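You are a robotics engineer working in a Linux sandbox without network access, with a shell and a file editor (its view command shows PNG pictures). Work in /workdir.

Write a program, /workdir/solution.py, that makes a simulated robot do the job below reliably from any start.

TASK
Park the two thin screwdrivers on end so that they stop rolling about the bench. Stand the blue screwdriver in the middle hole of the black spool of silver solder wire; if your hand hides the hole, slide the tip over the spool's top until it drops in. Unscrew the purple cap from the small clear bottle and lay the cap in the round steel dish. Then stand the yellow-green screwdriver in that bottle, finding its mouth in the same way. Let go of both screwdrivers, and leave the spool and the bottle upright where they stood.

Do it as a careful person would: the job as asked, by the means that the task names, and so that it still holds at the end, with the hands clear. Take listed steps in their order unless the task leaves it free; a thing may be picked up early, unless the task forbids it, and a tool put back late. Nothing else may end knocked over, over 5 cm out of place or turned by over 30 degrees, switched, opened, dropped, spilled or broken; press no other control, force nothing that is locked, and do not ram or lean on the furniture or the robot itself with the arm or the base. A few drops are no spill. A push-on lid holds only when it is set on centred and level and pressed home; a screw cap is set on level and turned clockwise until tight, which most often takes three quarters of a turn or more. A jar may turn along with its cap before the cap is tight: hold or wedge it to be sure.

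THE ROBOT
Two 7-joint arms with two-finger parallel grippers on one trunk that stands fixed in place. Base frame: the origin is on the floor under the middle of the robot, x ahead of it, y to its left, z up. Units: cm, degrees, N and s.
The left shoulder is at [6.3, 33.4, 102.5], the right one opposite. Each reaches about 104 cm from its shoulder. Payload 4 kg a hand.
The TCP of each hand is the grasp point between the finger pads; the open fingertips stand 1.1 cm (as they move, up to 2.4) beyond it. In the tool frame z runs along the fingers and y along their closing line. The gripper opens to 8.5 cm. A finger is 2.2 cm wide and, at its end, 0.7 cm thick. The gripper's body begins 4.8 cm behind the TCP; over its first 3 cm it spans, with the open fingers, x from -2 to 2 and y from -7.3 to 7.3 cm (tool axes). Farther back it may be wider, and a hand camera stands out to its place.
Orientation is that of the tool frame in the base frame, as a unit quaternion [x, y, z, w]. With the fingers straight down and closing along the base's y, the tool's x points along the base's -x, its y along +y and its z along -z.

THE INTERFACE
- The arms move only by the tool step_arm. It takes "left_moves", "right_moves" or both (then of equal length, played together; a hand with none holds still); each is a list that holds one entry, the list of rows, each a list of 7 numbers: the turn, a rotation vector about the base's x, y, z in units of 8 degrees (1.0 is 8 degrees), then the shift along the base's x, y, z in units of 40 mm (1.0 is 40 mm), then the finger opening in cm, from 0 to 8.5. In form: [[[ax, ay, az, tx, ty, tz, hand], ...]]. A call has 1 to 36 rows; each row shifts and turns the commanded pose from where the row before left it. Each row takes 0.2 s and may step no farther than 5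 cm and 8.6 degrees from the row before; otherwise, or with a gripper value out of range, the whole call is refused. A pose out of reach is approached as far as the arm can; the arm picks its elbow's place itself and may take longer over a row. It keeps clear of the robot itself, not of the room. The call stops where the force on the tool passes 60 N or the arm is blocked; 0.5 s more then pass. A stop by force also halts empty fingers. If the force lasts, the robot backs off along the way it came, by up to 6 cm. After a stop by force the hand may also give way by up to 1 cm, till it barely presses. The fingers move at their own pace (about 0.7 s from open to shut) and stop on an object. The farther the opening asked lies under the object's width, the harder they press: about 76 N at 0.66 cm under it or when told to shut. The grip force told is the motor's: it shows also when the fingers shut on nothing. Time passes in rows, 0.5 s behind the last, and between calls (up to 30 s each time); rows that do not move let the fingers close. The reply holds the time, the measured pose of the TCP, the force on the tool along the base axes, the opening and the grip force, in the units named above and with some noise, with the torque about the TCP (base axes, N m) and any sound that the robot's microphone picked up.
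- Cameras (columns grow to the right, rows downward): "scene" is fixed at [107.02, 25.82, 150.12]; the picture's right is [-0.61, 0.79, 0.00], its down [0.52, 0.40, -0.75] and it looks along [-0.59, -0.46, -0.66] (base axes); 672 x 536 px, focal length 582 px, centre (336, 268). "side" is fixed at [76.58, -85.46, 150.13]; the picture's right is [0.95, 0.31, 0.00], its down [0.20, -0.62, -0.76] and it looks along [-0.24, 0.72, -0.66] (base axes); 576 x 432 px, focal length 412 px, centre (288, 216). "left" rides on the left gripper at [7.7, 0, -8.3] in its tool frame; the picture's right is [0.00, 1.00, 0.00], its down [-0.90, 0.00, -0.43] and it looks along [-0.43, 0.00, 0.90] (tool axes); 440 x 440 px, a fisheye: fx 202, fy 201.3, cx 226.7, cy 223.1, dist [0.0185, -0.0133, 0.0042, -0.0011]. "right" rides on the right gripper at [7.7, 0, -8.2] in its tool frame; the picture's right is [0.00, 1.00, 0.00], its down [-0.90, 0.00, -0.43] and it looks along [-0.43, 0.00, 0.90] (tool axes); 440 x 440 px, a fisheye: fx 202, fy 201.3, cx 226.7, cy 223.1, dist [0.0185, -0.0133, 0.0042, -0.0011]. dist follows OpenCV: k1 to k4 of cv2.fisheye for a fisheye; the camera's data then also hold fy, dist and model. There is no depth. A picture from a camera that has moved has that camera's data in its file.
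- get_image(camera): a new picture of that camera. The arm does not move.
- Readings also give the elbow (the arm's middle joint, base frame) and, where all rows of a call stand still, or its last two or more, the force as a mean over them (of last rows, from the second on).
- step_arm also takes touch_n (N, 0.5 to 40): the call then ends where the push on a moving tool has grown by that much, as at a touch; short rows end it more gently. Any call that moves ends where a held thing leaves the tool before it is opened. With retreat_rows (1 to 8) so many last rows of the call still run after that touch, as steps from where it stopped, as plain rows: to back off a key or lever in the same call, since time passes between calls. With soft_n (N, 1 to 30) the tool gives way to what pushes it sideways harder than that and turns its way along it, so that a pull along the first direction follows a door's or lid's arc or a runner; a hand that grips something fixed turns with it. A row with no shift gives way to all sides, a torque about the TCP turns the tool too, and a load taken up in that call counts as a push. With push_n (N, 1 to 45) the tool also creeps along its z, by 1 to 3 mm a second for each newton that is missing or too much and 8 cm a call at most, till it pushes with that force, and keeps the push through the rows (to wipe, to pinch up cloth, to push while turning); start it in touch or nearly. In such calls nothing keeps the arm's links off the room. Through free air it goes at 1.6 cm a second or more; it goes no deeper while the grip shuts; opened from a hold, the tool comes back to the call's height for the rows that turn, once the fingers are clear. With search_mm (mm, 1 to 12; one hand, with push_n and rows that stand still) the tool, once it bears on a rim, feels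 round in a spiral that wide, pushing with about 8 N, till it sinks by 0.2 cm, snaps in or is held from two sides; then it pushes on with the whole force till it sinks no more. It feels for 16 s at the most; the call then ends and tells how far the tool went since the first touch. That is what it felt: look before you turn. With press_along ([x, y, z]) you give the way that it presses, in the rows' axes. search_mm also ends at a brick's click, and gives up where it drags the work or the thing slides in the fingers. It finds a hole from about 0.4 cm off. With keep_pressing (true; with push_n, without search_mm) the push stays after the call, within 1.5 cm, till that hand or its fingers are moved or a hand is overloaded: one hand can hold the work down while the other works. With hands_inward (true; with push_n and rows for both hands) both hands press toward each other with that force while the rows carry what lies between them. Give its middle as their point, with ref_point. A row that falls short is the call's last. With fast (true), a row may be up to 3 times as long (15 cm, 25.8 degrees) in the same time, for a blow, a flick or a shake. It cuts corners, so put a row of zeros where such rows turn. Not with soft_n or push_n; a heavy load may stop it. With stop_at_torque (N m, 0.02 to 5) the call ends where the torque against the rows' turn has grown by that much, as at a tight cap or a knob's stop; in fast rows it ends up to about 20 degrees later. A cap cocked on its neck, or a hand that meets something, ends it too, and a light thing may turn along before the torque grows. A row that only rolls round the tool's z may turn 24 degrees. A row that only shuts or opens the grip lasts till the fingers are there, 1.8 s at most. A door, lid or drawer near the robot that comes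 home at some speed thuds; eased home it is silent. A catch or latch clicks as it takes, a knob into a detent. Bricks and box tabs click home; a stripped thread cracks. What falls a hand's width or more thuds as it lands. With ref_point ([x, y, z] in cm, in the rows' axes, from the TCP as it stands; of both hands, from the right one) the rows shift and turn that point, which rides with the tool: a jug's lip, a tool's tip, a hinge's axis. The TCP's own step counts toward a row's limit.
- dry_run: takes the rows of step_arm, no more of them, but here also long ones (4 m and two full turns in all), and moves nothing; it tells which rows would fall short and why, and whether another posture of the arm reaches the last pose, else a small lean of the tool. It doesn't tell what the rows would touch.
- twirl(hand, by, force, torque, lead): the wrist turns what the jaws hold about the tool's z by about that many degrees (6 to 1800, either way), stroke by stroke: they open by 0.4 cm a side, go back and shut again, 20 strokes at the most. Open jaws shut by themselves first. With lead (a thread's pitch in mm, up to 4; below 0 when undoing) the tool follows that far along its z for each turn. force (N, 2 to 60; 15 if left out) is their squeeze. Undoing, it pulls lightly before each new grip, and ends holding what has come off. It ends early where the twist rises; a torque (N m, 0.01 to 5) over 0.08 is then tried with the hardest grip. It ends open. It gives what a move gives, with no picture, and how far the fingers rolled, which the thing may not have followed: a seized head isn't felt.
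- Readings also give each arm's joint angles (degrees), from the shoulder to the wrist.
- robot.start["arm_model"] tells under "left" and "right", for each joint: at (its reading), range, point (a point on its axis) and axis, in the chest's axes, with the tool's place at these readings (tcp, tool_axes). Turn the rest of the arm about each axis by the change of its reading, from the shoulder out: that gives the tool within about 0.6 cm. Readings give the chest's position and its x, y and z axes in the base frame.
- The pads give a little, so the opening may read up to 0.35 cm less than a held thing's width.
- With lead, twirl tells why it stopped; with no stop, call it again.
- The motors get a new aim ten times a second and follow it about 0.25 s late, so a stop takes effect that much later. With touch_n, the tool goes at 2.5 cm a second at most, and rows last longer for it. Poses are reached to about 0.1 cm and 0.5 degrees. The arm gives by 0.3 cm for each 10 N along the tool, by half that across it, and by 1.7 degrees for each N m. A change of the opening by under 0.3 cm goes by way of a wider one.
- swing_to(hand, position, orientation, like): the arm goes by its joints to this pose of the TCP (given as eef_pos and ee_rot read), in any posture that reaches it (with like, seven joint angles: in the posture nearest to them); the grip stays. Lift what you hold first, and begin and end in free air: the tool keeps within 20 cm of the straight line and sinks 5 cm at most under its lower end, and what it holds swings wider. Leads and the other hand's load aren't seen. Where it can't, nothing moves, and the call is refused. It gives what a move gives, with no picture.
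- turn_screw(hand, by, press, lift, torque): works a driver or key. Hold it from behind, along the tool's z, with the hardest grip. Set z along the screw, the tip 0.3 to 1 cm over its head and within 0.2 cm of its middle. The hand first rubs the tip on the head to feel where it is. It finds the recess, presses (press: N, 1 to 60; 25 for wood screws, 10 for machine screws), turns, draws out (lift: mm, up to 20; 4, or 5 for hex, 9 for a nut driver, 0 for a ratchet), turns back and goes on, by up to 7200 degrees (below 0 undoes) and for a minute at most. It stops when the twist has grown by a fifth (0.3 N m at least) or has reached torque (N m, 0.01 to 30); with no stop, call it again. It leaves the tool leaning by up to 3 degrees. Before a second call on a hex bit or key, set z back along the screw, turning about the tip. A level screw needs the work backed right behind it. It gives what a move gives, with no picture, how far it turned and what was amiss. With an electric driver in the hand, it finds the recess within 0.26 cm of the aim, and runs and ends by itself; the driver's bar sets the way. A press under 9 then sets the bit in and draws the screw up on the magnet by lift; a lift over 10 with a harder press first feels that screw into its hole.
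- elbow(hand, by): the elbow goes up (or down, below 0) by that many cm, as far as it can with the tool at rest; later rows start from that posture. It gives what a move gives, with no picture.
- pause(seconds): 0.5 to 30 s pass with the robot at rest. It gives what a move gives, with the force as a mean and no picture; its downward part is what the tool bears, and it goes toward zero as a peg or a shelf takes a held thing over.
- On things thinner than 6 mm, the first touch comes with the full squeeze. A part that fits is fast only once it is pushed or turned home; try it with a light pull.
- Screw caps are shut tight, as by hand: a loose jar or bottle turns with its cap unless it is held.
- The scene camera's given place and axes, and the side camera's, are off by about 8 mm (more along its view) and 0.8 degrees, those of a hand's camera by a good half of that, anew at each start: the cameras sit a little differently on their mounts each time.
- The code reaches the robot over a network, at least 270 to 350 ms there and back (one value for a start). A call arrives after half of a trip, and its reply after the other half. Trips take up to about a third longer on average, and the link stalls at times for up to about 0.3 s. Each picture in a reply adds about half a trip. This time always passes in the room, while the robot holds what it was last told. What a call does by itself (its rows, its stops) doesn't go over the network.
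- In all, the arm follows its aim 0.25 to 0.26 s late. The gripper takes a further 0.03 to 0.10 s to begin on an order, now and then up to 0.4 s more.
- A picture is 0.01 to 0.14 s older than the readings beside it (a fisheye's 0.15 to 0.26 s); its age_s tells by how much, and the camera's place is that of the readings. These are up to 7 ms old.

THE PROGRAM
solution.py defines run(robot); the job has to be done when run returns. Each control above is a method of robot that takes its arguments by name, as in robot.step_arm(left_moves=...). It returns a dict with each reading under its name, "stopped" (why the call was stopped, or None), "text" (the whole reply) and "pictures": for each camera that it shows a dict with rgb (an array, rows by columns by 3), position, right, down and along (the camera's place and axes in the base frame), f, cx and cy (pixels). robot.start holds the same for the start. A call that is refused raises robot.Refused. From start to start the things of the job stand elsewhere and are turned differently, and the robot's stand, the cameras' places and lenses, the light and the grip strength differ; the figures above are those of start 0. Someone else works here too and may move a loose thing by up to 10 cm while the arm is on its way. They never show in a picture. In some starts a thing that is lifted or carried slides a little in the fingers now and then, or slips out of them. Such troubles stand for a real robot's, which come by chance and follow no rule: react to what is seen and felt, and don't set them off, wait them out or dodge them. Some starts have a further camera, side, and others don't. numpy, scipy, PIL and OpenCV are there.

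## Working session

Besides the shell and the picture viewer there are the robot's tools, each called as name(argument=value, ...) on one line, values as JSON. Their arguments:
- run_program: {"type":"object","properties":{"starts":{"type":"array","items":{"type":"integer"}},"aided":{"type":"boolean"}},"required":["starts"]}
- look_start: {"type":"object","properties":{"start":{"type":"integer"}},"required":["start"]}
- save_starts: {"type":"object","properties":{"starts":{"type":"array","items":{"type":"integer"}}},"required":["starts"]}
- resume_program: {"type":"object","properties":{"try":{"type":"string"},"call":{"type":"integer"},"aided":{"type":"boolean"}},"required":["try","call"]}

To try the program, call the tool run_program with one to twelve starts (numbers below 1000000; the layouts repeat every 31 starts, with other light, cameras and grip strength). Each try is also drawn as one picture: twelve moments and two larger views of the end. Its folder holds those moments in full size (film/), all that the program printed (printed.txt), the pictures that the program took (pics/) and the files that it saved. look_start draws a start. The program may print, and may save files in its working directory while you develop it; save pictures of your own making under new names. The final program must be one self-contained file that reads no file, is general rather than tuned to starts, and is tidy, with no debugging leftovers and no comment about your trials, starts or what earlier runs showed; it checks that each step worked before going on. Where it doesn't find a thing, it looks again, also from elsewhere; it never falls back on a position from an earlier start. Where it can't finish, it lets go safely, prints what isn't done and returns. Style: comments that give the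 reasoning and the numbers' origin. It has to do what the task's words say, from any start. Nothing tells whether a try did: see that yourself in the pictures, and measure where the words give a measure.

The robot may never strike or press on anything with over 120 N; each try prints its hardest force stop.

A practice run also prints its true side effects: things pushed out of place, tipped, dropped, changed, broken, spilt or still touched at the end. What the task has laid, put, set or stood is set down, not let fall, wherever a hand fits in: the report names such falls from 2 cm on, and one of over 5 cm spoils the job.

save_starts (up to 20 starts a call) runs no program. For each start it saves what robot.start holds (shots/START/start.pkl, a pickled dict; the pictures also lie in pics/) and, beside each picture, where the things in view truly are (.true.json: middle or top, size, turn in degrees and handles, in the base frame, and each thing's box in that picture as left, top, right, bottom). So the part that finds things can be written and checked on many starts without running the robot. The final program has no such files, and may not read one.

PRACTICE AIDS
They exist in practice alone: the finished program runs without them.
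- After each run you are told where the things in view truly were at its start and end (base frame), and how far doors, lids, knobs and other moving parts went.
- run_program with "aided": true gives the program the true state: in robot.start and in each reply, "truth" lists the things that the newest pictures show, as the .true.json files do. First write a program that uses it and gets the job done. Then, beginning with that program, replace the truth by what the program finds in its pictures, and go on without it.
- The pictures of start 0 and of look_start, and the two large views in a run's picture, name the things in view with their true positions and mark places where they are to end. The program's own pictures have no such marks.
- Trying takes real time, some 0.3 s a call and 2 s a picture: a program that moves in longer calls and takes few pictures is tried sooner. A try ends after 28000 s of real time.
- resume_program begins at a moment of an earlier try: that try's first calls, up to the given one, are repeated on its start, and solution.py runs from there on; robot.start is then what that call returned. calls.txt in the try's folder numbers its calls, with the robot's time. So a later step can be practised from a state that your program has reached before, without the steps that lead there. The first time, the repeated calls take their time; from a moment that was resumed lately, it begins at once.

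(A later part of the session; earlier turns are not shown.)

View /tmp/a.png

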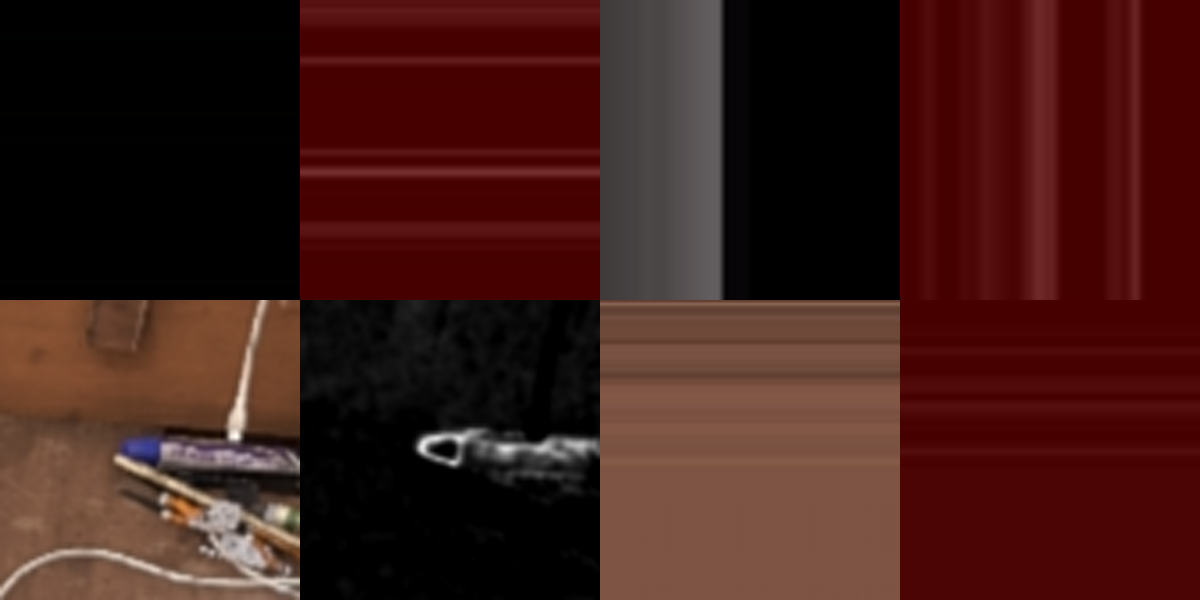

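```bash
cd /workdir && wc -l src/*.py && cat src/10_head.py src/15_things.py src/20_arm.py
```

```text
    95 src/10_head.py
    26 src/15_things.py
   240 src/20_arm.py
   218 src/30_camera.py
   257 src/40_see.py
   422 src/50_plan.py
   194 src/60_body.py
   593 src/70_job.py
  2045 total
"""Park two screwdrivers on end: the blue one in the solder spool, the yellow-green one in the bottle.

Plan
  1. Calibrate all cameras against each other on the grain of the bench, which also gives its height.
  2. Pick the blue screwdriver up by the end of its handle, turn it upright, measure it in the hand
     with the other hand's camera and lower it into the spool's middle hole until it stands.
  3. Hold the bottle with one hand, unscrew the cap in strokes with the other, lay the cap in the dish.
  4. Stand the yellow-green screwdriver in the bottle as in 2.
Everything is looked at again just before it is touched, since it may have been moved, and each step
is checked in new pictures before the next one begins.

Units are cm, degrees and N, in the base frame unless tool axes are named.
"""
import itertools
from collections import Counter, namedtuple

import cv2
import numpy as np
from scipy.optimize import least_squares
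from scipy.spatial.transform import Rotation

HANDS = ("left", "right")
OTHER = {"left": "right", "right": "left"}
UP = np.array([0.0, 0.0, 1.0])


class Setback(Exception):
    """A step did not work out; the caller looks again and tries anew."""


# ---------------------------------------------------------------------------------------- geometry

def unit(v):
    v = np.asarray(v, float)
    return v / np.maximum(np.linalg.norm(v, axis=-1, keepdims=True), 1e-12)


def norm(v):
    return np.linalg.norm(v, axis=-1)


def axis_turn(axis, degrees):
    """Rotation matrices about the x (0), y (1) or z (2) axis, for one angle or an array of them."""
    angle = np.radians(np.asarray(degrees, float))
    i, j = (axis + 1) % 3, (axis + 2) % 3
    m = np.zeros(angle.shape + (3, 3))
    m[..., axis, axis] = 1.0
    m[..., i, i] = m[..., j, j] = np.cos(angle)
    m[..., j, i] = np.sin(angle)
    m[..., i, j] = -np.sin(angle)
    return m


def rot_x(degrees):
    return axis_turn(0, degrees)


def rot_y(degrees):
    return axis_turn(1, degrees)


def rot_z(degrees):
    return axis_turn(2, degrees)


def turn_between(r_from, r_to):
    """The rotation vector, in degrees, that takes one orientation to another."""
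    return Rotation.from_matrix(r_to @ np.swapaxes(r_from, -1, -2)).as_rotvec(degrees=True)


def turned(rotvec):
    return Rotation.from_rotvec(rotvec, degrees=True).as_matrix()


def heading(v):
    return float(np.degrees(np.arctan2(v[1], v[0])))


def level(degrees):
    return rot_z(degrees)[..., 0]


def at_height(points, z):
    xy = np.asarray(points, float)[..., :2]
    return np.concatenate([xy, np.full_like(xy[..., :1], z)], -1)


def combinations(*choices):
    """Every combination of the choices, one row for each kind of choice."""
    return np.array(list(itertools.product(*choices)), float).T


def angle_between(a, b):
    return float(np.degrees(np.arccos(np.clip(unit(a) @ unit(b), -1.0, 1.0))))


# -------------------------------------------------------------------------------------- the things
# Sizes of the parts, as listed for them or measured in calibrated close-ups.

# `colour_span` is the coloured part of the handle, `dark_end` the end of its dark part and `grip_at`
# the place for the pads, all counted from the butt. The yellow-green one stands only 2.7 cm out of
# the bottle, so it is held very high.
Driver = namedtuple("Driver", "name colour length radius colour_span dark_end grip_at holder")
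BLUE = Driver("blue screwdriver", "blue", 11.1, 0.52, (0.0, 8.1), 8.1, 2.2, "spool")
GREEN = Driver("yellow-green screwdriver", "green", 13.4, 0.40, (1.2, 10.3), 1.2, 1.5, "bottle")

SPOOL_RADIUS, SPOOL_RING_INSIDE, SPOOL_HOLE, SPOOL_HEIGHT = 2.7, 1.8, 0.75, 2.9
BOTTLE_RADIUS, BOTTLE_SHOULDER, BOTTLE_NECK, BOTTLE_MOUTH, BOTTLE_HEIGHT = 2.4, 8.3, 1.55, 1.3, 11.2
CAP_RADIUS, CAP_HEIGHT, CAP_TOP = 1.8, 1.9, 11.5
COLLAR_RADIUS, COLLAR_HEIGHT = 1.65, 9.1  # the purple tamper ring, which stays on the bottle
DISH_RADIUS, DISH_FLOOR_RADIUS, DISH_FLOOR, DISH_HEIGHT = 7.4, 5.5, 0.35, 4.3
HOLDER_HEIGHT = {"spool": SPOOL_HEIGHT, "bottle": BOTTLE_HEIGHT}
HOLDER_BORE = {"spool": SPOOL_HOLE, "bottle": BOTTLE_MOUTH}
HOLDER_INSIDE = {"spool": SPOOL_HOLE, "bottle": 2.0}
HOLDER_FLOOR = {"spool": 0.0, "bottle": 0.5}  # the spool's hole goes right through

# What the hands can reach at bench height; things are searched for here.
WORK_X, WORK_Y = (38.0, 100.0), (-76.0, 54.0)

Rod = namedtuple("Rod", "butt axis")  # a screwdriver's pose; the axis points at its tip


# ------------------------------------------------------------------------------- the arms and hands

class Pose(namedtuple("Pose", "p r")):
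    """Place and axes of a TCP; both may carry a leading axis for many poses at once."""

    def points(self, local):
        return self.p[..., None, :] + np.asarray(local, float) @ np.swapaxes(self.r, -1, -2)

    def point(self, local):
        return self.p + self.r @ np.asarray(local, float)

    def shifted(self, by):
        return Pose(self.p + by, self.r)

    def backed(self, distance):
        return Pose(self.p - distance * self.r[..., 2], self.r)

    def swung(self, turn, pivot):
        return Pose(pivot + turn @ (self.p - pivot), turn @ self.r)

    def pick(self, index):
        return Pose(self.p[index], self.r[index])


def joined(poses):
    """One path from single poses and paths."""
    return Pose(np.concatenate([pose.p.reshape(-1, 3) for pose in poses]),
                np.concatenate([pose.r.reshape(-1, 3, 3) for pose in poses]))


def paced(path, step, turn):
    """The same path in even steps of at most `step` cm and `turn` degrees."""
    turns = turn_between(path.r[:-1], path.r[1:])
    shifts = np.diff(path.p, axis=0)
    effort = np.append(0, np.cumsum(np.maximum(norm(shifts) / step, norm(turns) / turn) + 1e-6))
    at = np.interp(np.linspace(0, effort[-1], int(np.ceil(effort[-1])) + 1), effort, np.arange(len(effort)))
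    leg = np.minimum(at.astype(int), len(turns) - 1)
    share = (at - leg)[:, None]
    return Pose(path.p[leg] + share * shifts[leg], turned(share * turns[leg]) @ path.r[leg])


def legs(path, most):
    """A path cut into even parts of at most so many steps."""
    steps = len(path.p) - 1
    ends = np.linspace(0, steps, int(np.ceil(steps / most)) + 1).round().astype(int)
    return [path.pick(slice(first, last + 1)) for first, last in zip(ends[:-1], ends[1:])]


def nearest_on(path, pose):
    fine = paced(path, 0.02, 0.2)
    return fine.pick(np.argmin(norm(fine.p - pose.p) + norm(turn_between(fine.r, pose.r)) / 10))


def pose_with(r, local, world):
    """The pose with axes r that puts a point given in tool axes at a point of the room."""
    return Pose(world - (r @ np.asarray(local, float)[..., None])[..., 0], r)


HALF_TURN = np.diag([-1.0, -1.0, 1.0])
CAMERA_IN_TOOL = np.array([7.7, 0.0, -8.25])
CAMERA_AXES_IN_TOOL = np.array([[0, 1, 0], [-0.9026, 0, -0.4304], [-0.4304, 0, 0.9026]]).T
OPEN = 8.5
FINGER_HALF_WIDTH, FINGER_THICKNESS = 1.1, 0.7


def leaning(azimuth, lean, spin=0.0, roll=0.0):
    """Tool axes for fingers that point down, then `lean` toward `azimuth`.

    With spin 0 they close level and the camera is on the upper side, with 180 on the lower side.
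    `roll` tips the whole hand about the level line along the azimuth.
    """
    return rot_z(azimuth) @ rot_x(roll) @ rot_y(180 - np.asarray(lean)) @ HALF_TURN @ rot_z(spin)


def fingertip_reach(gap):
    """The fingers swing on 5.7 cm links: their tips stand 1.1 cm beyond the TCP when open, 2.4 shut."""
    return np.sqrt(5.7 ** 2 - (gap / 2 - 0.6) ** 2) - 3.3


def gripper_boxes(gap):
    """Corners of the parts that the hand's own camera sees, in tool axes, about 0.2 cm oversize."""
    tip, half = fingertip_reach(gap), gap / 2
    boxes = [list(itertools.product((-2.2, 2.2), (-4, 0, 4), (-6.5, -4.6)))]
    for side in (-1, 1):
        inner = side * (half - 0.15)
        boxes.append(list(itertools.product((-1.3, 1.3), (inner, side * (half + 1.5)), (tip - 4, tip + 0.2))))
        boxes.append(list(itertools.product((-2, 2), (inner, side * (half + 3.2)), [tip - 3.7]))
                     + list(itertools.product((-2.2, 2.2), (side * 0.5, side * 7.3), [-6.2])))
    return [np.array(box, float) for box in boxes]


def hand_balls(gap):
    """The hand as balls (x, y, z, radius) in tool axes, from the data sheet and pictures of it.

    The first FINGER_BALLS of them are the fingers.
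    """
    tip, half = fingertip_reach(gap), gap / 2
    fingers = [(0, side * (half + 0.55), tip - back, 1.15) for back in (0.9, 2.6) for side in (-1, 1)]
    links = [ball for side in (-1, 1)
             for ball in ((0, side * (half + 1.5), tip - 5.4, 1.9), (0, side * 4.7, -6.9, 2.3))]
    camera = [(8.0, 0, -9.5, 2.1), (5.0, 0, -11.3, 1.5), (5.9, 2.5, -14.4, 2.5), (5.9, -2.5, -14.4, 2.5)]
    body = [(0, 0, -7.4, 2.6), (-3.8, 0, -9.2, 2.2), (-3.8, 0, -10.8, 2.2)]
    wrist = [(0, 0, z, 4.1) for z in (-12.0, -15.5, -19.0, -23.0)] + [(0, 0, z, 5.0) for z in (-27.0, -31.0)]
    return np.array(fingers + links + camera + body + wrist, float)


FINGER_BALLS = 4


class Arm:
    """An arm's geometry.

    All is planned with the elbow straight up (joint 3 at zero), which has a closed-form inverse.
    """

    def __init__(self, model, chest):
        joints = np.array([*model["point"], model["tcp"]]) + chest
        self.side = np.sign(joints[0, 1] - chest[1])  # the right arm is the left one's mirror image
        self.shoulder = at_height(joints[0], joints[1, 2])
        self.upper, self.fore, self.hand = norm(joints[3::2] - joints[1:-1:2])
        self.limits = np.array(model["range"])[:, 1]
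        self.stretch = self.upper + self.fore - 0.5  # keeps the elbow bent by 13 degrees

    def wrist(self, pose):
        return pose.p - self.hand * pose.r[..., 2]

    def _upper_arm(self, wrist):
        """Heading, shoulder pitch and elbow bend that bring the wrist to a point."""
        w = wrist - self.shoulder
        d = norm(w)
        bend = np.arccos(np.clip((d * d - self.upper ** 2 - self.fore ** 2) / (2 * self.upper * self.fore), -1, 1))
        pitch = np.arccos(w[..., 2] / d) - np.arctan2(self.fore * np.sin(bend), self.upper + self.fore * np.cos(bend))
        return np.degrees(np.arctan2(w[..., 1], w[..., 0])), np.degrees(pitch), np.degrees(bend)

    def forearm_axes(self, wrist):
        yaw, pitch, bend = self._upper_arm(wrist)
        return rot_z(yaw) @ rot_y(pitch + bend)

    def elbow(self, pose):
        wrist = self.wrist(pose)
        return wrist - self.fore * self.forearm_axes(wrist)[..., 2]

    def tool_axes(self, wrist, wrist_joints):
        a, b, c = np.moveaxis(wrist_joints, -1, 0)
        return self.forearm_axes(wrist) @ rot_z(self.side * a) @ rot_y(b) @ rot_z(self.side * c) @ HALF_TURN

    def joints(self, pose):
        wrist = self.wrist(pose)
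        yaw, pitch, bend = self._upper_arm(wrist)
        m = np.swapaxes(self.forearm_axes(wrist), -1, -2) @ pose.r @ HALF_TURN
        return np.stack([-self.side * yaw, pitch, 0 * yaw, bend,
                         self.side * np.degrees(np.arctan2(m[..., 1, 2], m[..., 0, 2])),
                         np.degrees(np.arccos(np.clip(m[..., 2, 2], -1, 1))),
                         self.side * np.degrees(np.arctan2(m[..., 2, 1], -m[..., 2, 0]))], -1)

    def slack(self, pose):
        """How far a pose lies inside the arm's range, in cm of stretch or tens of degrees.

        The wrist stays bent by 20 degrees or more, since it flips over when it goes straight.
        """
        q = np.abs(self.joints(pose))
        to_limits = (self.limits - 5 - q).min(-1)
        return np.minimum(self.stretch - norm(self.wrist(pose) - self.shoulder),
                          np.minimum(to_limits, q[..., 5] - 20) / 10)

    def drawn_in(self, pose):
        """Shift poses toward the shoulder as far as needed for the arm to reach them."""
        w = self.wrist(pose) - self.shoulder
        return pose.shifted(-unit(w) * np.maximum(norm(w) - self.stretch + 0.05, 0)[..., None])

    def balls(self, pose, gap, load=None, elbow=None):
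        """Centres and radii of the balls that cover the hand, its load, the forearm and upper arm."""
        local = hand_balls(gap) if load is None else np.vstack([hand_balls(gap), load])
        wrist, elbow = self.wrist(pose), self.elbow(pose) if elbow is None else elbow
        limb = [wrist + share * (elbow - wrist) for share in (0.2, 0.4, 0.6, 0.8, 1.0)]
        limb += [elbow + share * (self.shoulder - elbow) for share in (0.2, 0.4)]
        centres = np.concatenate([pose.points(local[:, :3]), np.stack(limb, -2)], -2)
        return centres, np.append(local[:, 3], [5, 5.5, 6, 7, 8, 7, 7])


def rod_in_room(pose, held):
    return Rod(pose.point(held.butt), pose.r @ held.axis)


def rod_balls(driver, held):
    return np.array([[*(held.butt + along * held.axis), 0.5] for along in np.linspace(0.5, driver.length - 0.5, 9)])


def pooled(ball_sets):
    return tuple(np.concatenate(part) for part in zip(*ball_sets))


def ball_gap(a, b):
    """The least distance between two sets of balls; the first may hold many poses."""
    return (norm(a[0][..., :, None, :] - b[0]) - a[1][:, None] - b[1]).min((-1, -2))


class Room:
    """What must not be hit: the bench, and the things on it as posts (x, y, radius, top).

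    `whim` is how many points the planners may take off at random, so that a retry goes another way.
    """

    def __init__(self, bench, things, whim=0.0):
        self.bench, self.things, self.whim = bench, dict(things), whim
        posts = [(0.0, 0.0, 8.0, 200.0)]  # the robot's mast
        for name, place in self.things.items():
            posts += self._posts(name, place)
        self.posts = np.array(posts)

    def without(self, *names):
        return Room(self.bench, {name: place for name, place in self.things.items() if name not in names}, self.whim)

    def _posts(self, name, place):
        if isinstance(name, Driver):
            points = place.butt + np.linspace(0.3, name.length, 10)[:, None] * place.axis
            return [(x, y, 0.7, z + 0.6) for x, y, z in points]
        if name == "dish":
            return [(*(place + radius * level(a))[:2], 0.5, self.bench + height) for a in range(0, 360, 15)
                    for radius, height in ((DISH_RADIUS - 0.2, DISH_HEIGHT), (DISH_RADIUS - 1.1, DISH_HEIGHT / 2))]
        if name == "bottle":
            return [(*place[:2], BOTTLE_RADIUS, self.bench + 9.0), (*place[:2], CAP_RADIUS, self.bench + CAP_TOP)]
        if name == "cap":
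            return [(*place[:2], 2.1, self.bench + 2 * CAP_RADIUS)]  # it may lie on its side
        return [(*place[:2], SPOOL_RADIUS, self.bench + SPOOL_HEIGHT)]

    def distance(self, points):
        """From points to the nearest post."""
        aside = np.hypot(points[..., None, 0] - self.posts[:, 0], points[..., None, 1] - self.posts[:, 1])
        aside -= self.posts[:, 2]
        above = points[..., None, 2] - self.posts[:, 3]
        outside = np.hypot(np.maximum(aside, 0), np.maximum(above, 0))
        return (outside + np.minimum(np.maximum(aside, above), 0)).min(-1)

    def clearance(self, balls, fingers_on_bench=False):
        centres, radii = balls
        floor = (centres[..., 2] - radii - self.bench)[..., FINGER_BALLS * fingers_on_bench:]
        return np.minimum((self.distance(centres) - radii).min(-1), floor.min(-1))
```

```bash
cd /workdir && cat src/30_camera.py src/40_see.py
```

```text
# ----------------------------------------------------------------------------------------- cameras

class View:
    """One picture with its camera.

    `errors` holds each camera's mounting error once it is known. `gap` is the opening of the camera's
    own hand, and `balls` cover the parts of the robot that may stand in the picture.
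    """

    def __init__(self, name, picture, errors, gap, balls):
        self.name, self.errors, self.cues = name, errors, {}
        self.rgb = np.asarray(picture["rgb"])[..., :3].astype(np.float32)
        self.given_origin = np.array(picture["position"], float)
        axes = np.column_stack([picture["right"], picture["down"], picture["along"]])
        self.given_axes = Rotation.from_matrix(axes).as_matrix()
        self.focal = np.array([picture["f"], picture.get("fy", picture["f"])], float)
        self.centre = np.array([picture["cx"], picture["cy"]], float)
        self.fisheye = picture.get("model") == "fisheye"
        self.dist = np.array(picture.get("dist", np.zeros(4)), float)
        self.free = self._free_sight(gap, balls)

    def frame(self, error=None):
        """The camera's place and axes, corrected by a shift (cm) and a turn (degrees) in its own axes."""
        error = self.errors.get(self.name, np.zeros(6)) if error is None else error
        return self.given_origin + self.given_axes @ error[:3], self.given_axes @ turned(error[3:])

    @property
    def origin(self):
        return self.frame()[0]

    def _bend(self, theta):
        k, t2 = self.dist, theta * theta
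        return 1 + t2 * (k[0] + t2 * (k[1] + t2 * (k[2] + t2 * k[3])))

    def _pixels(self, local):
        if self.fisheye:
            r = np.hypot(local[..., 0], local[..., 1]) + 1e-9
            theta = np.minimum(np.arctan2(r, local[..., 2]), 1.5)
            scale = theta * self._bend(theta) / r
        else:
            scale = 1 / np.maximum(local[..., 2], 1e-3)
        return self.centre + self.focal * local[..., :2] * scale[..., None]

    def project(self, points):
        origin, axes = self.frame()
        return self._pixels((points - origin) @ axes)

    def local_rays(self, pixels):
        xy = (pixels - self.centre) / self.focal
        if not self.fisheye:
            return unit(np.concatenate([xy, np.ones_like(xy[..., :1])], -1))
        bent = norm(xy)[..., None] + 1e-9
        theta = bent
        for _ in range(5):
            theta = bent / self._bend(theta)
        return np.concatenate([xy / bent * np.sin(theta), np.cos(theta)], -1)

    def pixel_size(self, points):
        return norm(points - self.origin) / self.focal[0]

    def _free_sight(self, gap, balls):
        """How far each pixel sees before it meets the robot; zero where it shows nothing of use."""
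        free = np.zeros(self.rgb.shape[:2], np.float32)
        free[2:-2, 2:-2] = np.inf
        origin, axes = self.frame()
        local = (balls[0] - origin) @ axes
        for k in np.argsort(-norm(local)):
            if local[k, 2] > balls[1][k] / 2:
                outline = self._pixels(local[k] + balls[1][k] * CIRCLE[:, :2] @ square_to(local[k]))
                cv2.fillConvexPoly(free, np.clip(outline, -9999, 9999).astype(np.int32), float(norm(local[k])))
        if self.name in HANDS:
            rows, cols = np.indices(free.shape)
            free[np.hypot(cols - self.centre[0], rows - self.centre[1]) > 1.08 * self.focal[0]] = 0  # image circle
            free[rows > self.centre[1] + 0.7 * self.focal[1]] = 0  # the gripper's body
            for box in gripper_boxes(gap):
                outline = self.project(self.given_origin + (box - CAMERA_IN_TOOL) @ CAMERA_AXES_IN_TOOL @ self.given_axes.T)
                cv2.fillConvexPoly(free, cv2.convexHull(outline.astype(np.int32)), 0)
        return free

    def sample(self, points, image=None):
        """Values of an image (or the colours) at a 2-D array of points, and whether each is in sight."""
        uv = self.project(points).astype(np.float32)
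        values = cv2.remap(self.rgb if image is None else image, uv, None, cv2.INTER_LINEAR)
        return values, cv2.remap(self.free, uv, None, cv2.INTER_NEAREST) > norm(points - self.origin)

    def read_colours(self, bench):
        """Work out how much each pixel looks like each material, from 0 to 1.

        The wood serves as the grey card against colour cast and exposure. The cues rise evenly from
        wood or grey to the full colour, since thin things blend with what lies behind them.
        """
        colours, seen = self.sample(level_grid(WORK_X, WORK_Y, bench, 2.0))
        wood = colours[seen & is_wood(colours)]
        gains = WOOD / np.median(wood, 0) if len(wood) > 30 else 1.0
        r, g, b = np.moveaxis(blur(self.rgb * gains, 0.7), -1, 0)
        total = r + g + b + 40  # the offset keeps the grain of dark pixels from counting as colour
        cues = {"blue": np.interp((b - np.maximum(r, g)) / total, (-0.17, -0.02, 0.06), (0, 0.35, 1)),
                "green": ((g - (r + b) / 2) / total + 0.017) / 0.06,
                "purple": np.minimum(0.4 * r + 0.6 * b - g, 1.5 * (r - g)) / total / 0.08,
                "grey": (0.18 - (r - b) / total) / 0.14,
                "light": np.log((g + 15) / 15) / 3.2}
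        self.cues = {name: np.clip(cue, 0, 1).astype(np.float32) for name, cue in cues.items()}
        return self


WOOD = np.array([160.0, 117.0, 88.0])  # the bench's median colour in a well exposed picture
CIRCLE = rot_z(np.arange(0, 360, 15))[..., 0]


def square_to(direction):
    """Two unit vectors square to a direction and to each other."""
    first = unit(np.cross(direction, [1e-3, 2e-3, 1.0]))
    return np.stack([first, np.cross(unit(direction), first)], -2)


def level_grid(x_range, y_range, z, step):
    """Points of a level plane; rows run along x and columns along y."""
    x, y = np.meshgrid(np.arange(*x_range, step), np.arange(*y_range, step), indexing="ij")
    return np.stack([x, y, np.full_like(x, z)], -1)


def meet_height(origin, rays, z):
    return origin + rays * ((z - origin[..., 2]) / rays[..., 2])[..., None]


def blur(image, sigma):
    return cv2.GaussianBlur(image.astype(np.float32), (0, 0), sigma)


def peak_offset(before, at, after):
    """Where a parabola through three samples peaks, in samples from the middle one."""
    return 0.5 * (before - after) / np.minimum(before - 2 * at + after, -1e-9)


def is_wood(colours):
    """The bench is a warm brown: red well above blue, green between them."""
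    r, g, b = np.moveaxis(colours, -1, 0)
    return (r > 1.3 * b) & (r > 1.08 * g) & (g > b) & (r > 45)


def grain_matches(views, z, search, step=0.15, half=14):
    """Find the same patches of wood grain in pairs of views, both laid flat on the plane at height z.

    Returns the two views' indices and the two rays in their cameras' axes for each match.
    """
    grid = level_grid(WORK_X, WORK_Y, z, step)
    span = int(search / step)
    flats = []
    for view in views:
        colours, seen = view.sample(grid)
        sight = grid - view.origin
        # A pixel's footprint grows with distance and slant; beyond 0.45 cm the grain is gone.
        sharp = norm(sight) ** 2 / np.abs(sight[..., 2]) / view.focal[0] < 0.45
        grey = np.log(colours.sum(-1) + 30)
        good = cv2.erode((seen & sharp & is_wood(blur(colours, 1.5))).astype(np.uint8),
                         np.ones((2 * half + 1,) * 2, np.uint8))
        flats.append((blur(grey, 1.0) - blur(grey, 4.0), good > 0))
    edge = half + span
    spots = np.zeros(grid.shape[:2], bool)
    spots[edge:-edge:half + 4, edge:-edge:half + 4] = True
    first, second, rays_a, rays_b = [], [], [], []
    for a, b in itertools.combinations(range(len(views)), 2):
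        shared = np.argwhere(spots & flats[a][1] & flats[b][1])
        pairs = []
        for i, j in shared[::max(1, len(shared) // 70)]:
            patch = flats[a][0][i - half:i + half + 1, j - half:j + half + 1]
            area = flats[b][0][i - edge:i + edge + 1, j - edge:j + edge + 1]
            fit = cv2.matchTemplate(area, patch, cv2.TM_CCOEFF_NORMED)
            u, v = np.unravel_index(fit.argmax(), fit.shape)
            if fit[u, v] > 0.6 and 0 < u < 2 * span and 0 < v < 2 * span:
                shift = [u - span + peak_offset(*fit[u - 1:u + 2, v]),
                         v - span + peak_offset(*fit[u, v - 1:v + 2]), 0]
                pairs.append((grid[i, j], grid[i, j] + step * np.array(shift)))
        if pairs:
            pairs = np.array(pairs)
            first += [a] * len(pairs)
            second += [b] * len(pairs)
            rays_a += list(views[a].local_rays(views[a].project(pairs[:, 0])))
            rays_b += list(views[b].local_rays(views[b].project(pairs[:, 1])))
    return np.array(first, int), np.array(second, int), np.array(rays_a), np.array(rays_b)


def rough_height(views):
    """The bench's height to about 2 cm: of the usual heights, the one at which most of the grain matches."""
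    return float(max(np.arange(64, 93, 2), key=lambda z: len(grain_matches(views, z, 2.5)[0])))


def calibrate(views, errors, z):
    """Fit each camera's mounting error and the bench's height so that all views agree on the grain.

    The hands' poses are exact, so views from differently turned hands pin the errors down.
    Fills `errors`; returns the height and the median disagreement that is left, both in cm.
    """
    names = sorted({view.name for view in views})
    # The data sheet's errors: 0.8 cm and 0.8 degrees for fixed cameras, a good half on a hand.
    spread = np.repeat([0.5 if name in HANDS else 0.9 for name in names], 6)
    x = np.append(np.concatenate([errors.get(name, np.zeros(6)) for name in names]), z)
    for search, tolerance in ((4.0, 0.3), (0.8, 0.05)):
        first, second, rays_a, rays_b = grain_matches(views, x[-1], search)
        if len(first) < 50:
            raise Setback("too little of the bench is in sight to calibrate the cameras")

        def disagreement(x):
            frames = [view.frame(x[:-1].reshape(-1, 6)[names.index(view.name)]) for view in views]
            origins, axes = (np.array(part) for part in zip(*frames))
            a, b = (meet_height(origins[k], np.einsum("nij,nj->ni", axes[k], rays), x[-1])
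                    for k, rays in ((first, rays_a), (second, rays_b)))
            return (a - b)[:, :2]

        def residuals(x):
            return np.concatenate([disagreement(x).ravel(), 0.03 * x[:-1] / spread])

        x = least_squares(residuals, x, loss="soft_l1", f_scale=tolerance, max_nfev=20).x
        x = least_squares(residuals, x, loss="cauchy", f_scale=tolerance, max_nfev=20).x
        errors.update(zip(names, x[:-1].reshape(-1, 6)))
    return float(x[-1]), float(np.median(norm(disagreement(x))))



# ---------------------------------------------------------------------------------- finding things
# A thing is found by its outline: pairs of points just inside and just outside of it, between which a
# colour cue has to drop. An outline function lists such pairs for many trial places at once, and the
# place with the most contrast over all views wins. A score of 1 is full contrast all round.

# `share` is a group's part in the score, and `full` the drop of the cue that counts as full contrast.
Edges = namedtuple("Edges", "cue inside outside share full", defaults=(1.0,))
# A stray line or edge follows about a quarter of an outline. Where there is no other reason to
# expect the thing, twice that is asked for.
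FOUND, CLEARLY = 0.3, 0.48


def contrast(views, outline, places, hidden=0.0):
    """The score of each trial place. Near views count most; a mostly hidden outline counts less.

    `hidden` is the weight with which points that are out of sight count as showing no contrast.
    """
    total = weight = in_sight = 0.0
    for view in views:
        for edges in outline(places, view):
            inside, outside = np.broadcast_arrays(edges.inside, edges.outside)
            inside, outside = (points.reshape(len(places), -1, 3) for points in (inside, outside))
            (high, seen_in), (low, seen_out) = (view.sample(at, view.cues[edges.cue]) for at in (inside, outside))
            seen = (seen_in & seen_out) * edges.share / seen_in.shape[1]
            sharpness = 1 / (view.pixel_size(inside[:, 0]) ** 2 + 0.1 ** 2)
            total += sharpness * (seen * np.clip((high - low) / edges.full, -1, 1)).sum(1)
            weight += sharpness * (seen.sum(1) + hidden * (edges.share - seen.sum(1)))
            in_sight += seen.sum(1)
    return total / (weight + 1e-9) * np.minimum(in_sight / 0.6, 1)


def best_fit(views, outline, trials, steps, hidden=0.0, pull=0.0):
    """Climb from the best few trial places in steps that shrink to a sixteenth: (score, place).

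    Close to a hand, `hidden` keeps a fit from gaining by tucking its weak parts behind the fingers.
    `pull` is the cost of each step away from zero; it settles what the views leave open.
    """
    def score(places):
        return contrast(views, outline, places, hidden) - pull * norm(places / steps)

    if not len(trials):
        return 0.0, None
    scores = np.concatenate([score(trials[k:k + 2000]) for k in range(0, len(trials), 2000)])
    moves = combinations(*[(0, -step, step) for step in steps]).T
    places = trials[np.argsort(-scores)[:3]]
    for place, scale in itertools.product(places, (1, 1, 0.5, 0.5, 0.25, 0.25, 0.125, 0.0625)):
        place += scale * moves[score(place + scale * moves).argmax()]
    best = score(places).argmax()
    return float(contrast(views, outline, places)[best]), places[best]


def circle_edges(cue, centres, view, radius, sign, share, full=1.0):
    """A level circle with the cue high inside it (sign 1) or outside it (-1), at two widths of blur."""
    reach = sign * (np.array([1.0, 1.8]) * view.pixel_size(centres)[:, None] + [0.03, 0.04 * radius])
    inside, outside = (centres[:, None, None] + r[..., None, None] * CIRCLE for r in (radius - reach, radius + reach))
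    return Edges(cue, inside, outside, share, full)


def spool_outline(feet, view):
    """The pale ring on the spool's top: five times as bright as the black hub, nearly twice as the wood."""
    top = feet + SPOOL_HEIGHT * UP
    return [circle_edges("light", top, view, SPOOL_RING_INSIDE, -1, 0.7, 0.5),
            circle_edges("light", top, view, SPOOL_RADIUS, 1, 0.3, 0.18)]


def dish_outline(feet, view):
    """The rim: bare steel within it; without it the wood, seen straight or mirrored in the wall."""
    return [circle_edges("grey", feet + DISH_HEIGHT * UP, view, DISH_RADIUS, 1, 1.0, 0.8)]


def collar_outline(feet, view):
    """The open bottle is all but invisible, apart from its thin purple collar."""
    middle = (feet + COLLAR_HEIGHT * UP)[:, None]
    reach = 0.2 + 2 * view.pixel_size(middle)[..., None]
    return [Edges("purple", middle + COLLAR_RADIUS * CIRCLE, middle + (COLLAR_RADIUS + side * reach) * CIRCLE, 0.5, 0.7)
            for side in (-1, 1)]


def purple_drum(middles, view, height):
    """The silhouette of an upright purple cylinder as wide as the cap."""
    outward = CIRCLE[:, :2] @ square_to(middles - view.origin)
    # The soft sign spreads some points along the straight sides.
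    rim = middles[:, None] + CAP_RADIUS * unit(outward * [1, 1, 0]) + np.tanh(6 * outward * UP) * height / 2
    reach = view.pixel_size(middles)[:, None, None] * outward
    return [Edges("purple", rim - k * reach, rim + k * reach, 0.5) for k in (1.3, 3.0)]


def capped_outline(feet, view):
    """On the bottle, the cap and the collar below it make one purple drum."""
    height = CAP_TOP - COLLAR_HEIGHT
    return purple_drum(feet + (CAP_TOP - height / 2) * UP, view, height)


def cap_outline(feet, view):
    return purple_drum(feet + CAP_HEIGHT / 2 * UP, view, CAP_HEIGHT)


def rod_outline(driver, rods, view):
    """A screwdriver: the sides and ends of its coloured handle, its steel shaft, and its dark part."""
    def along(distances):
        return rods.butt[:, None, None] + np.asarray(distances, float)[:, None] * rods.axis[:, None, None]

    first, last = driver.colour_span
    middle = rods.butt + rods.axis * last / 2
    aside = unit(np.cross(rods.axis, middle - view.origin))[:, None, None] * np.array([-1, 1])[:, None, None]
    blurred = (1.2 * view.pixel_size(middle) + 0.03)[:, None, None, None]
    handle = along(np.linspace(first + 0.6, last - 0.6, 11))
    shaft = along(np.linspace(last + 0.8, driver.length - 0.3, 4))
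    insets = np.array([0.2, 0.5, 0.9])
    full = np.clip(driver.radius / (2.2 * view.pixel_size(middle)), 0.55, 1)[:, None]  # under 4.4 px wide it pales
    edges = [Edges(driver.colour, handle + aside * np.maximum(driver.radius - k * blurred, 0),
                   handle + aside * (driver.radius + k * blurred), 0.26, full) for k in (1.0, 2.5)]
    edges += [Edges(driver.colour, along(end + sign * insets), along(end - sign * insets), 0.13, full)
              for end, sign in ((first, 1), (last, -1))]
    dark = along(np.linspace(0.25, 0.75, 5) * driver.dark_end)
    return edges + [Edges("grey", shaft, shaft + aside * (0.2 + 2 * blurred), 0.1, 0.4),
                    Edges("light", dark + aside * (driver.radius + 2 * blurred), dark, 0.12, 0.2)]


def spots_with(views, cue, least, z, step, near):
    """The places (x, y) on a level plane where some view shows a cue: all over the bench, or `near` a point."""
    ranges = (WORK_X, WORK_Y) if near is None else [(at - NEARBY, at + NEARBY) for at in near[:2]]
    grid = level_grid(*ranges, z, step)
    marks = [view.sample(grid, view.cues[cue]) for view in views]
    return grid[..., :2], np.any([seen & (values > least) for values, seen in marks], 0)


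NEARBY = 13.0  # a thing may have been moved by 10 cm since it was last seen

# How to find each round thing: its outline, and the cue, radius and height of its most telling circle.
ROUND_THINGS = {"spool": (spool_outline, "grey", SPOOL_RADIUS - 0.45, SPOOL_HEIGHT),
                "dish": (dish_outline, "grey", DISH_RADIUS - 0.8, DISH_HEIGHT),
                "capped bottle": (capped_outline, "purple", CAP_RADIUS - 0.6, CAP_TOP - CAP_HEIGHT / 2),
                "open bottle": (collar_outline, "purple", COLLAR_RADIUS, COLLAR_HEIGHT),
                "cap": (cap_outline, "purple", CAP_RADIUS - 0.6, CAP_HEIGHT / 2)}


def find_round(name, views, bench, near=None):
    """A round thing that stands on the bench: (score, the middle of its foot)."""
    outline, cue, radius, height = ROUND_THINGS[name]
    step = 0.3 + 0.05 * radius
    spots, marked = spots_with(views, cue, 0.3, bench.z + height, step, near)
    cells = int(radius / step) + 1
    ring = np.abs(np.hypot(*np.mgrid[-cells:cells + 1, -cells:cells + 1]) - radius / step) < 0.6
    likely = cv2.filter2D(marked.astype(np.float32), -1, ring / ring.sum()) > 0.3
    score, xy = best_fit(views, lambda xy, view: outline(at_height(xy, bench.z), view),
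                         spots[likely & bench.holds(spots)], (step / 2, step / 2))
    return score, None if xy is None else at_height(xy, bench.z)


def find_lying(driver, views, bench, near=None):
    """A screwdriver that lies on the bench: (score, rod)."""
    def rods(places):
        axes = level(places[..., 2])
        return Rod(at_height(places, bench.z + driver.radius) - np.mean(driver.colour_span) * axes, axes)

    def outline(places, view):
        return rod_outline(driver, rods(places), view)

    step, trials = 0.35, []
    spots, marked = spots_with(views, driver.colour, 0.42, bench.z + driver.radius, step, near)
    x, y = np.mgrid[-10:11, -10:11]
    for angle in range(0, 180, 10):
        dx, dy, _ = level(angle)
        line = (np.abs(x * dy - y * dx) < 0.6) & (np.hypot(x, y) <= 10)
        # A thin line of colour: on the line, and not 1.5 cm to either side of it.
        beside = (np.abs(np.abs(x * dy - y * dx) - 1.5 / step) < 0.6) & (np.hypot(x, y) <= 10)
        ridge = cv2.filter2D(marked.astype(np.float32), -1, line / line.sum() - beside / beside.sum())
        trials += [(*spot, angle) for spot in spots[(ridge > max(0.3, ridge.max() - 0.4)) & bench.holds(spots)]]
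    score, place = best_fit(views, outline, np.array(trials), (0.2, 0.2, 3.0))
    if place is None:
        return score, None
    score, place = best_fit(views, outline, np.array([place, place + [0, 0, 180]]), (0.2, 0.2, 2.0))
    return score, rods(place)


def find_held(driver, views, pose, held):
    """A screwdriver in the hand: (score, rod in tool axes).

    Flat pads leave it three ways to slide: along itself, across, and turning about the grip.
    """
    grip = held.butt + driver.grip_at * held.axis
    across = np.cross(held.axis, [0, 1, 0])

    def rods(places):
        axes = rot_y(places[..., 2]) @ held.axis
        return Rod(grip + places[..., 1:2] * across + (places[..., :1] - driver.grip_at) * axes, axes)

    def outline(places, view):
        butts, axes = rods(places)
        return rod_outline(driver, Rod(pose.points(butts), axes @ pose.r.T), view)

    trials = combinations(np.arange(-3, 3.1, 0.5), (-0.4, 0, 0.4), np.arange(-45, 46, 3)).T
    score, place = best_fit(views, outline, trials, (0.12, 0.15, 1.5), hidden=0.5, pull=0.003)
    return score, rods(place)


def find_standing(driver, views, foot):
    """A screwdriver with its tip on its holder's floor and passing through the hole: (score, rod)."""
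    holder = driver.holder

    def rods(places):
        tips = foot + at_height(places[..., :2], HOLDER_FLOOR[holder])
        axes = unit(tips - foot - at_height(places[..., 2:4], HOLDER_HEIGHT[holder]))
        lift = np.clip(places[..., 4:], 0, 0.8)  # a leaning tip may ride up the wall
        return Rod(tips - (driver.length + lift) * axes, axes)

    def disc(radius):
        return np.vstack([[0, 0], 0.5 * radius * CIRCLE[::3, :2], radius * CIRCLE[:, :2]])

    trials = [(*tip, *top, 0.2) for tip in disc(HOLDER_INSIDE[holder]) for top in disc(HOLDER_BORE[holder])]
    score, place = best_fit(views, lambda places, view: rod_outline(driver, rods(places), view),
                            np.array(trials), (0.15, 0.15, 0.1, 0.1, 0.2), hidden=0.5)
    return score, rods(place)


class Bench:
    """The bench's height and its outline: the hull of the largest stretch of wood at that height."""

    STEP = 0.5

    def __init__(self, views, z):
        self.z = z
        self.grid = level_grid(WORK_X, WORK_Y, z, self.STEP)
        wood = cv2.morphologyEx(self._wood(views), cv2.MORPH_OPEN, np.ones((9, 9), np.uint8))
        outlines, _ = cv2.findContours(wood, cv2.RETR_EXTERNAL, cv2.CHAIN_APPROX_SIMPLE)
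        top = cv2.fillConvexPoly(np.zeros_like(wood), cv2.convexHull(max(outlines, key=cv2.contourArea)), 1)
        self.inset = self._depth(top) - self._depth(1 - top)

    def _wood(self, views):
        """Where most of the views that see a spot show wood there."""
        votes = sum(seen * np.sign(0.35 - grey) for grey, seen in (v.sample(self.grid, v.cues["grey"]) for v in views))
        return (votes > 0).astype(np.uint8)

    def _depth(self, mask):
        return cv2.distanceTransform(mask, cv2.DIST_L2, 5) * self.STEP

    def _lookup(self, chart, points):
        cells = np.round((points[..., :2] - self.grid[0, 0, :2]) / self.STEP).astype(int)
        return chart[tuple(np.moveaxis(np.clip(cells, 0, np.array(chart.shape) - 1), -1, 0))]

    def edge_distance(self, points):
        """How far inside the bench's edge points lie; below zero beyond it."""
        return self._lookup(self.inset, points)

    def holds(self, points):
        """Whether points lie over the bench, give or take the chart's error of 1 cm."""
        return self.edge_distance(points) > -1.0

    def bare_spots(self, views, driver, rod):
        """A test for places to lay a screwdriver at: bare wood, or where it lies now, well inside the edge."""
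        wood = self._wood(views)
        wood[Room(self.z, {driver: rod}).distance(self.grid) < 1.5] = 1
        chart = np.minimum(self._depth(wood) - 2.0, self.inset - 5.0)
        return lambda points: self._lookup(chart, points) > 0
```

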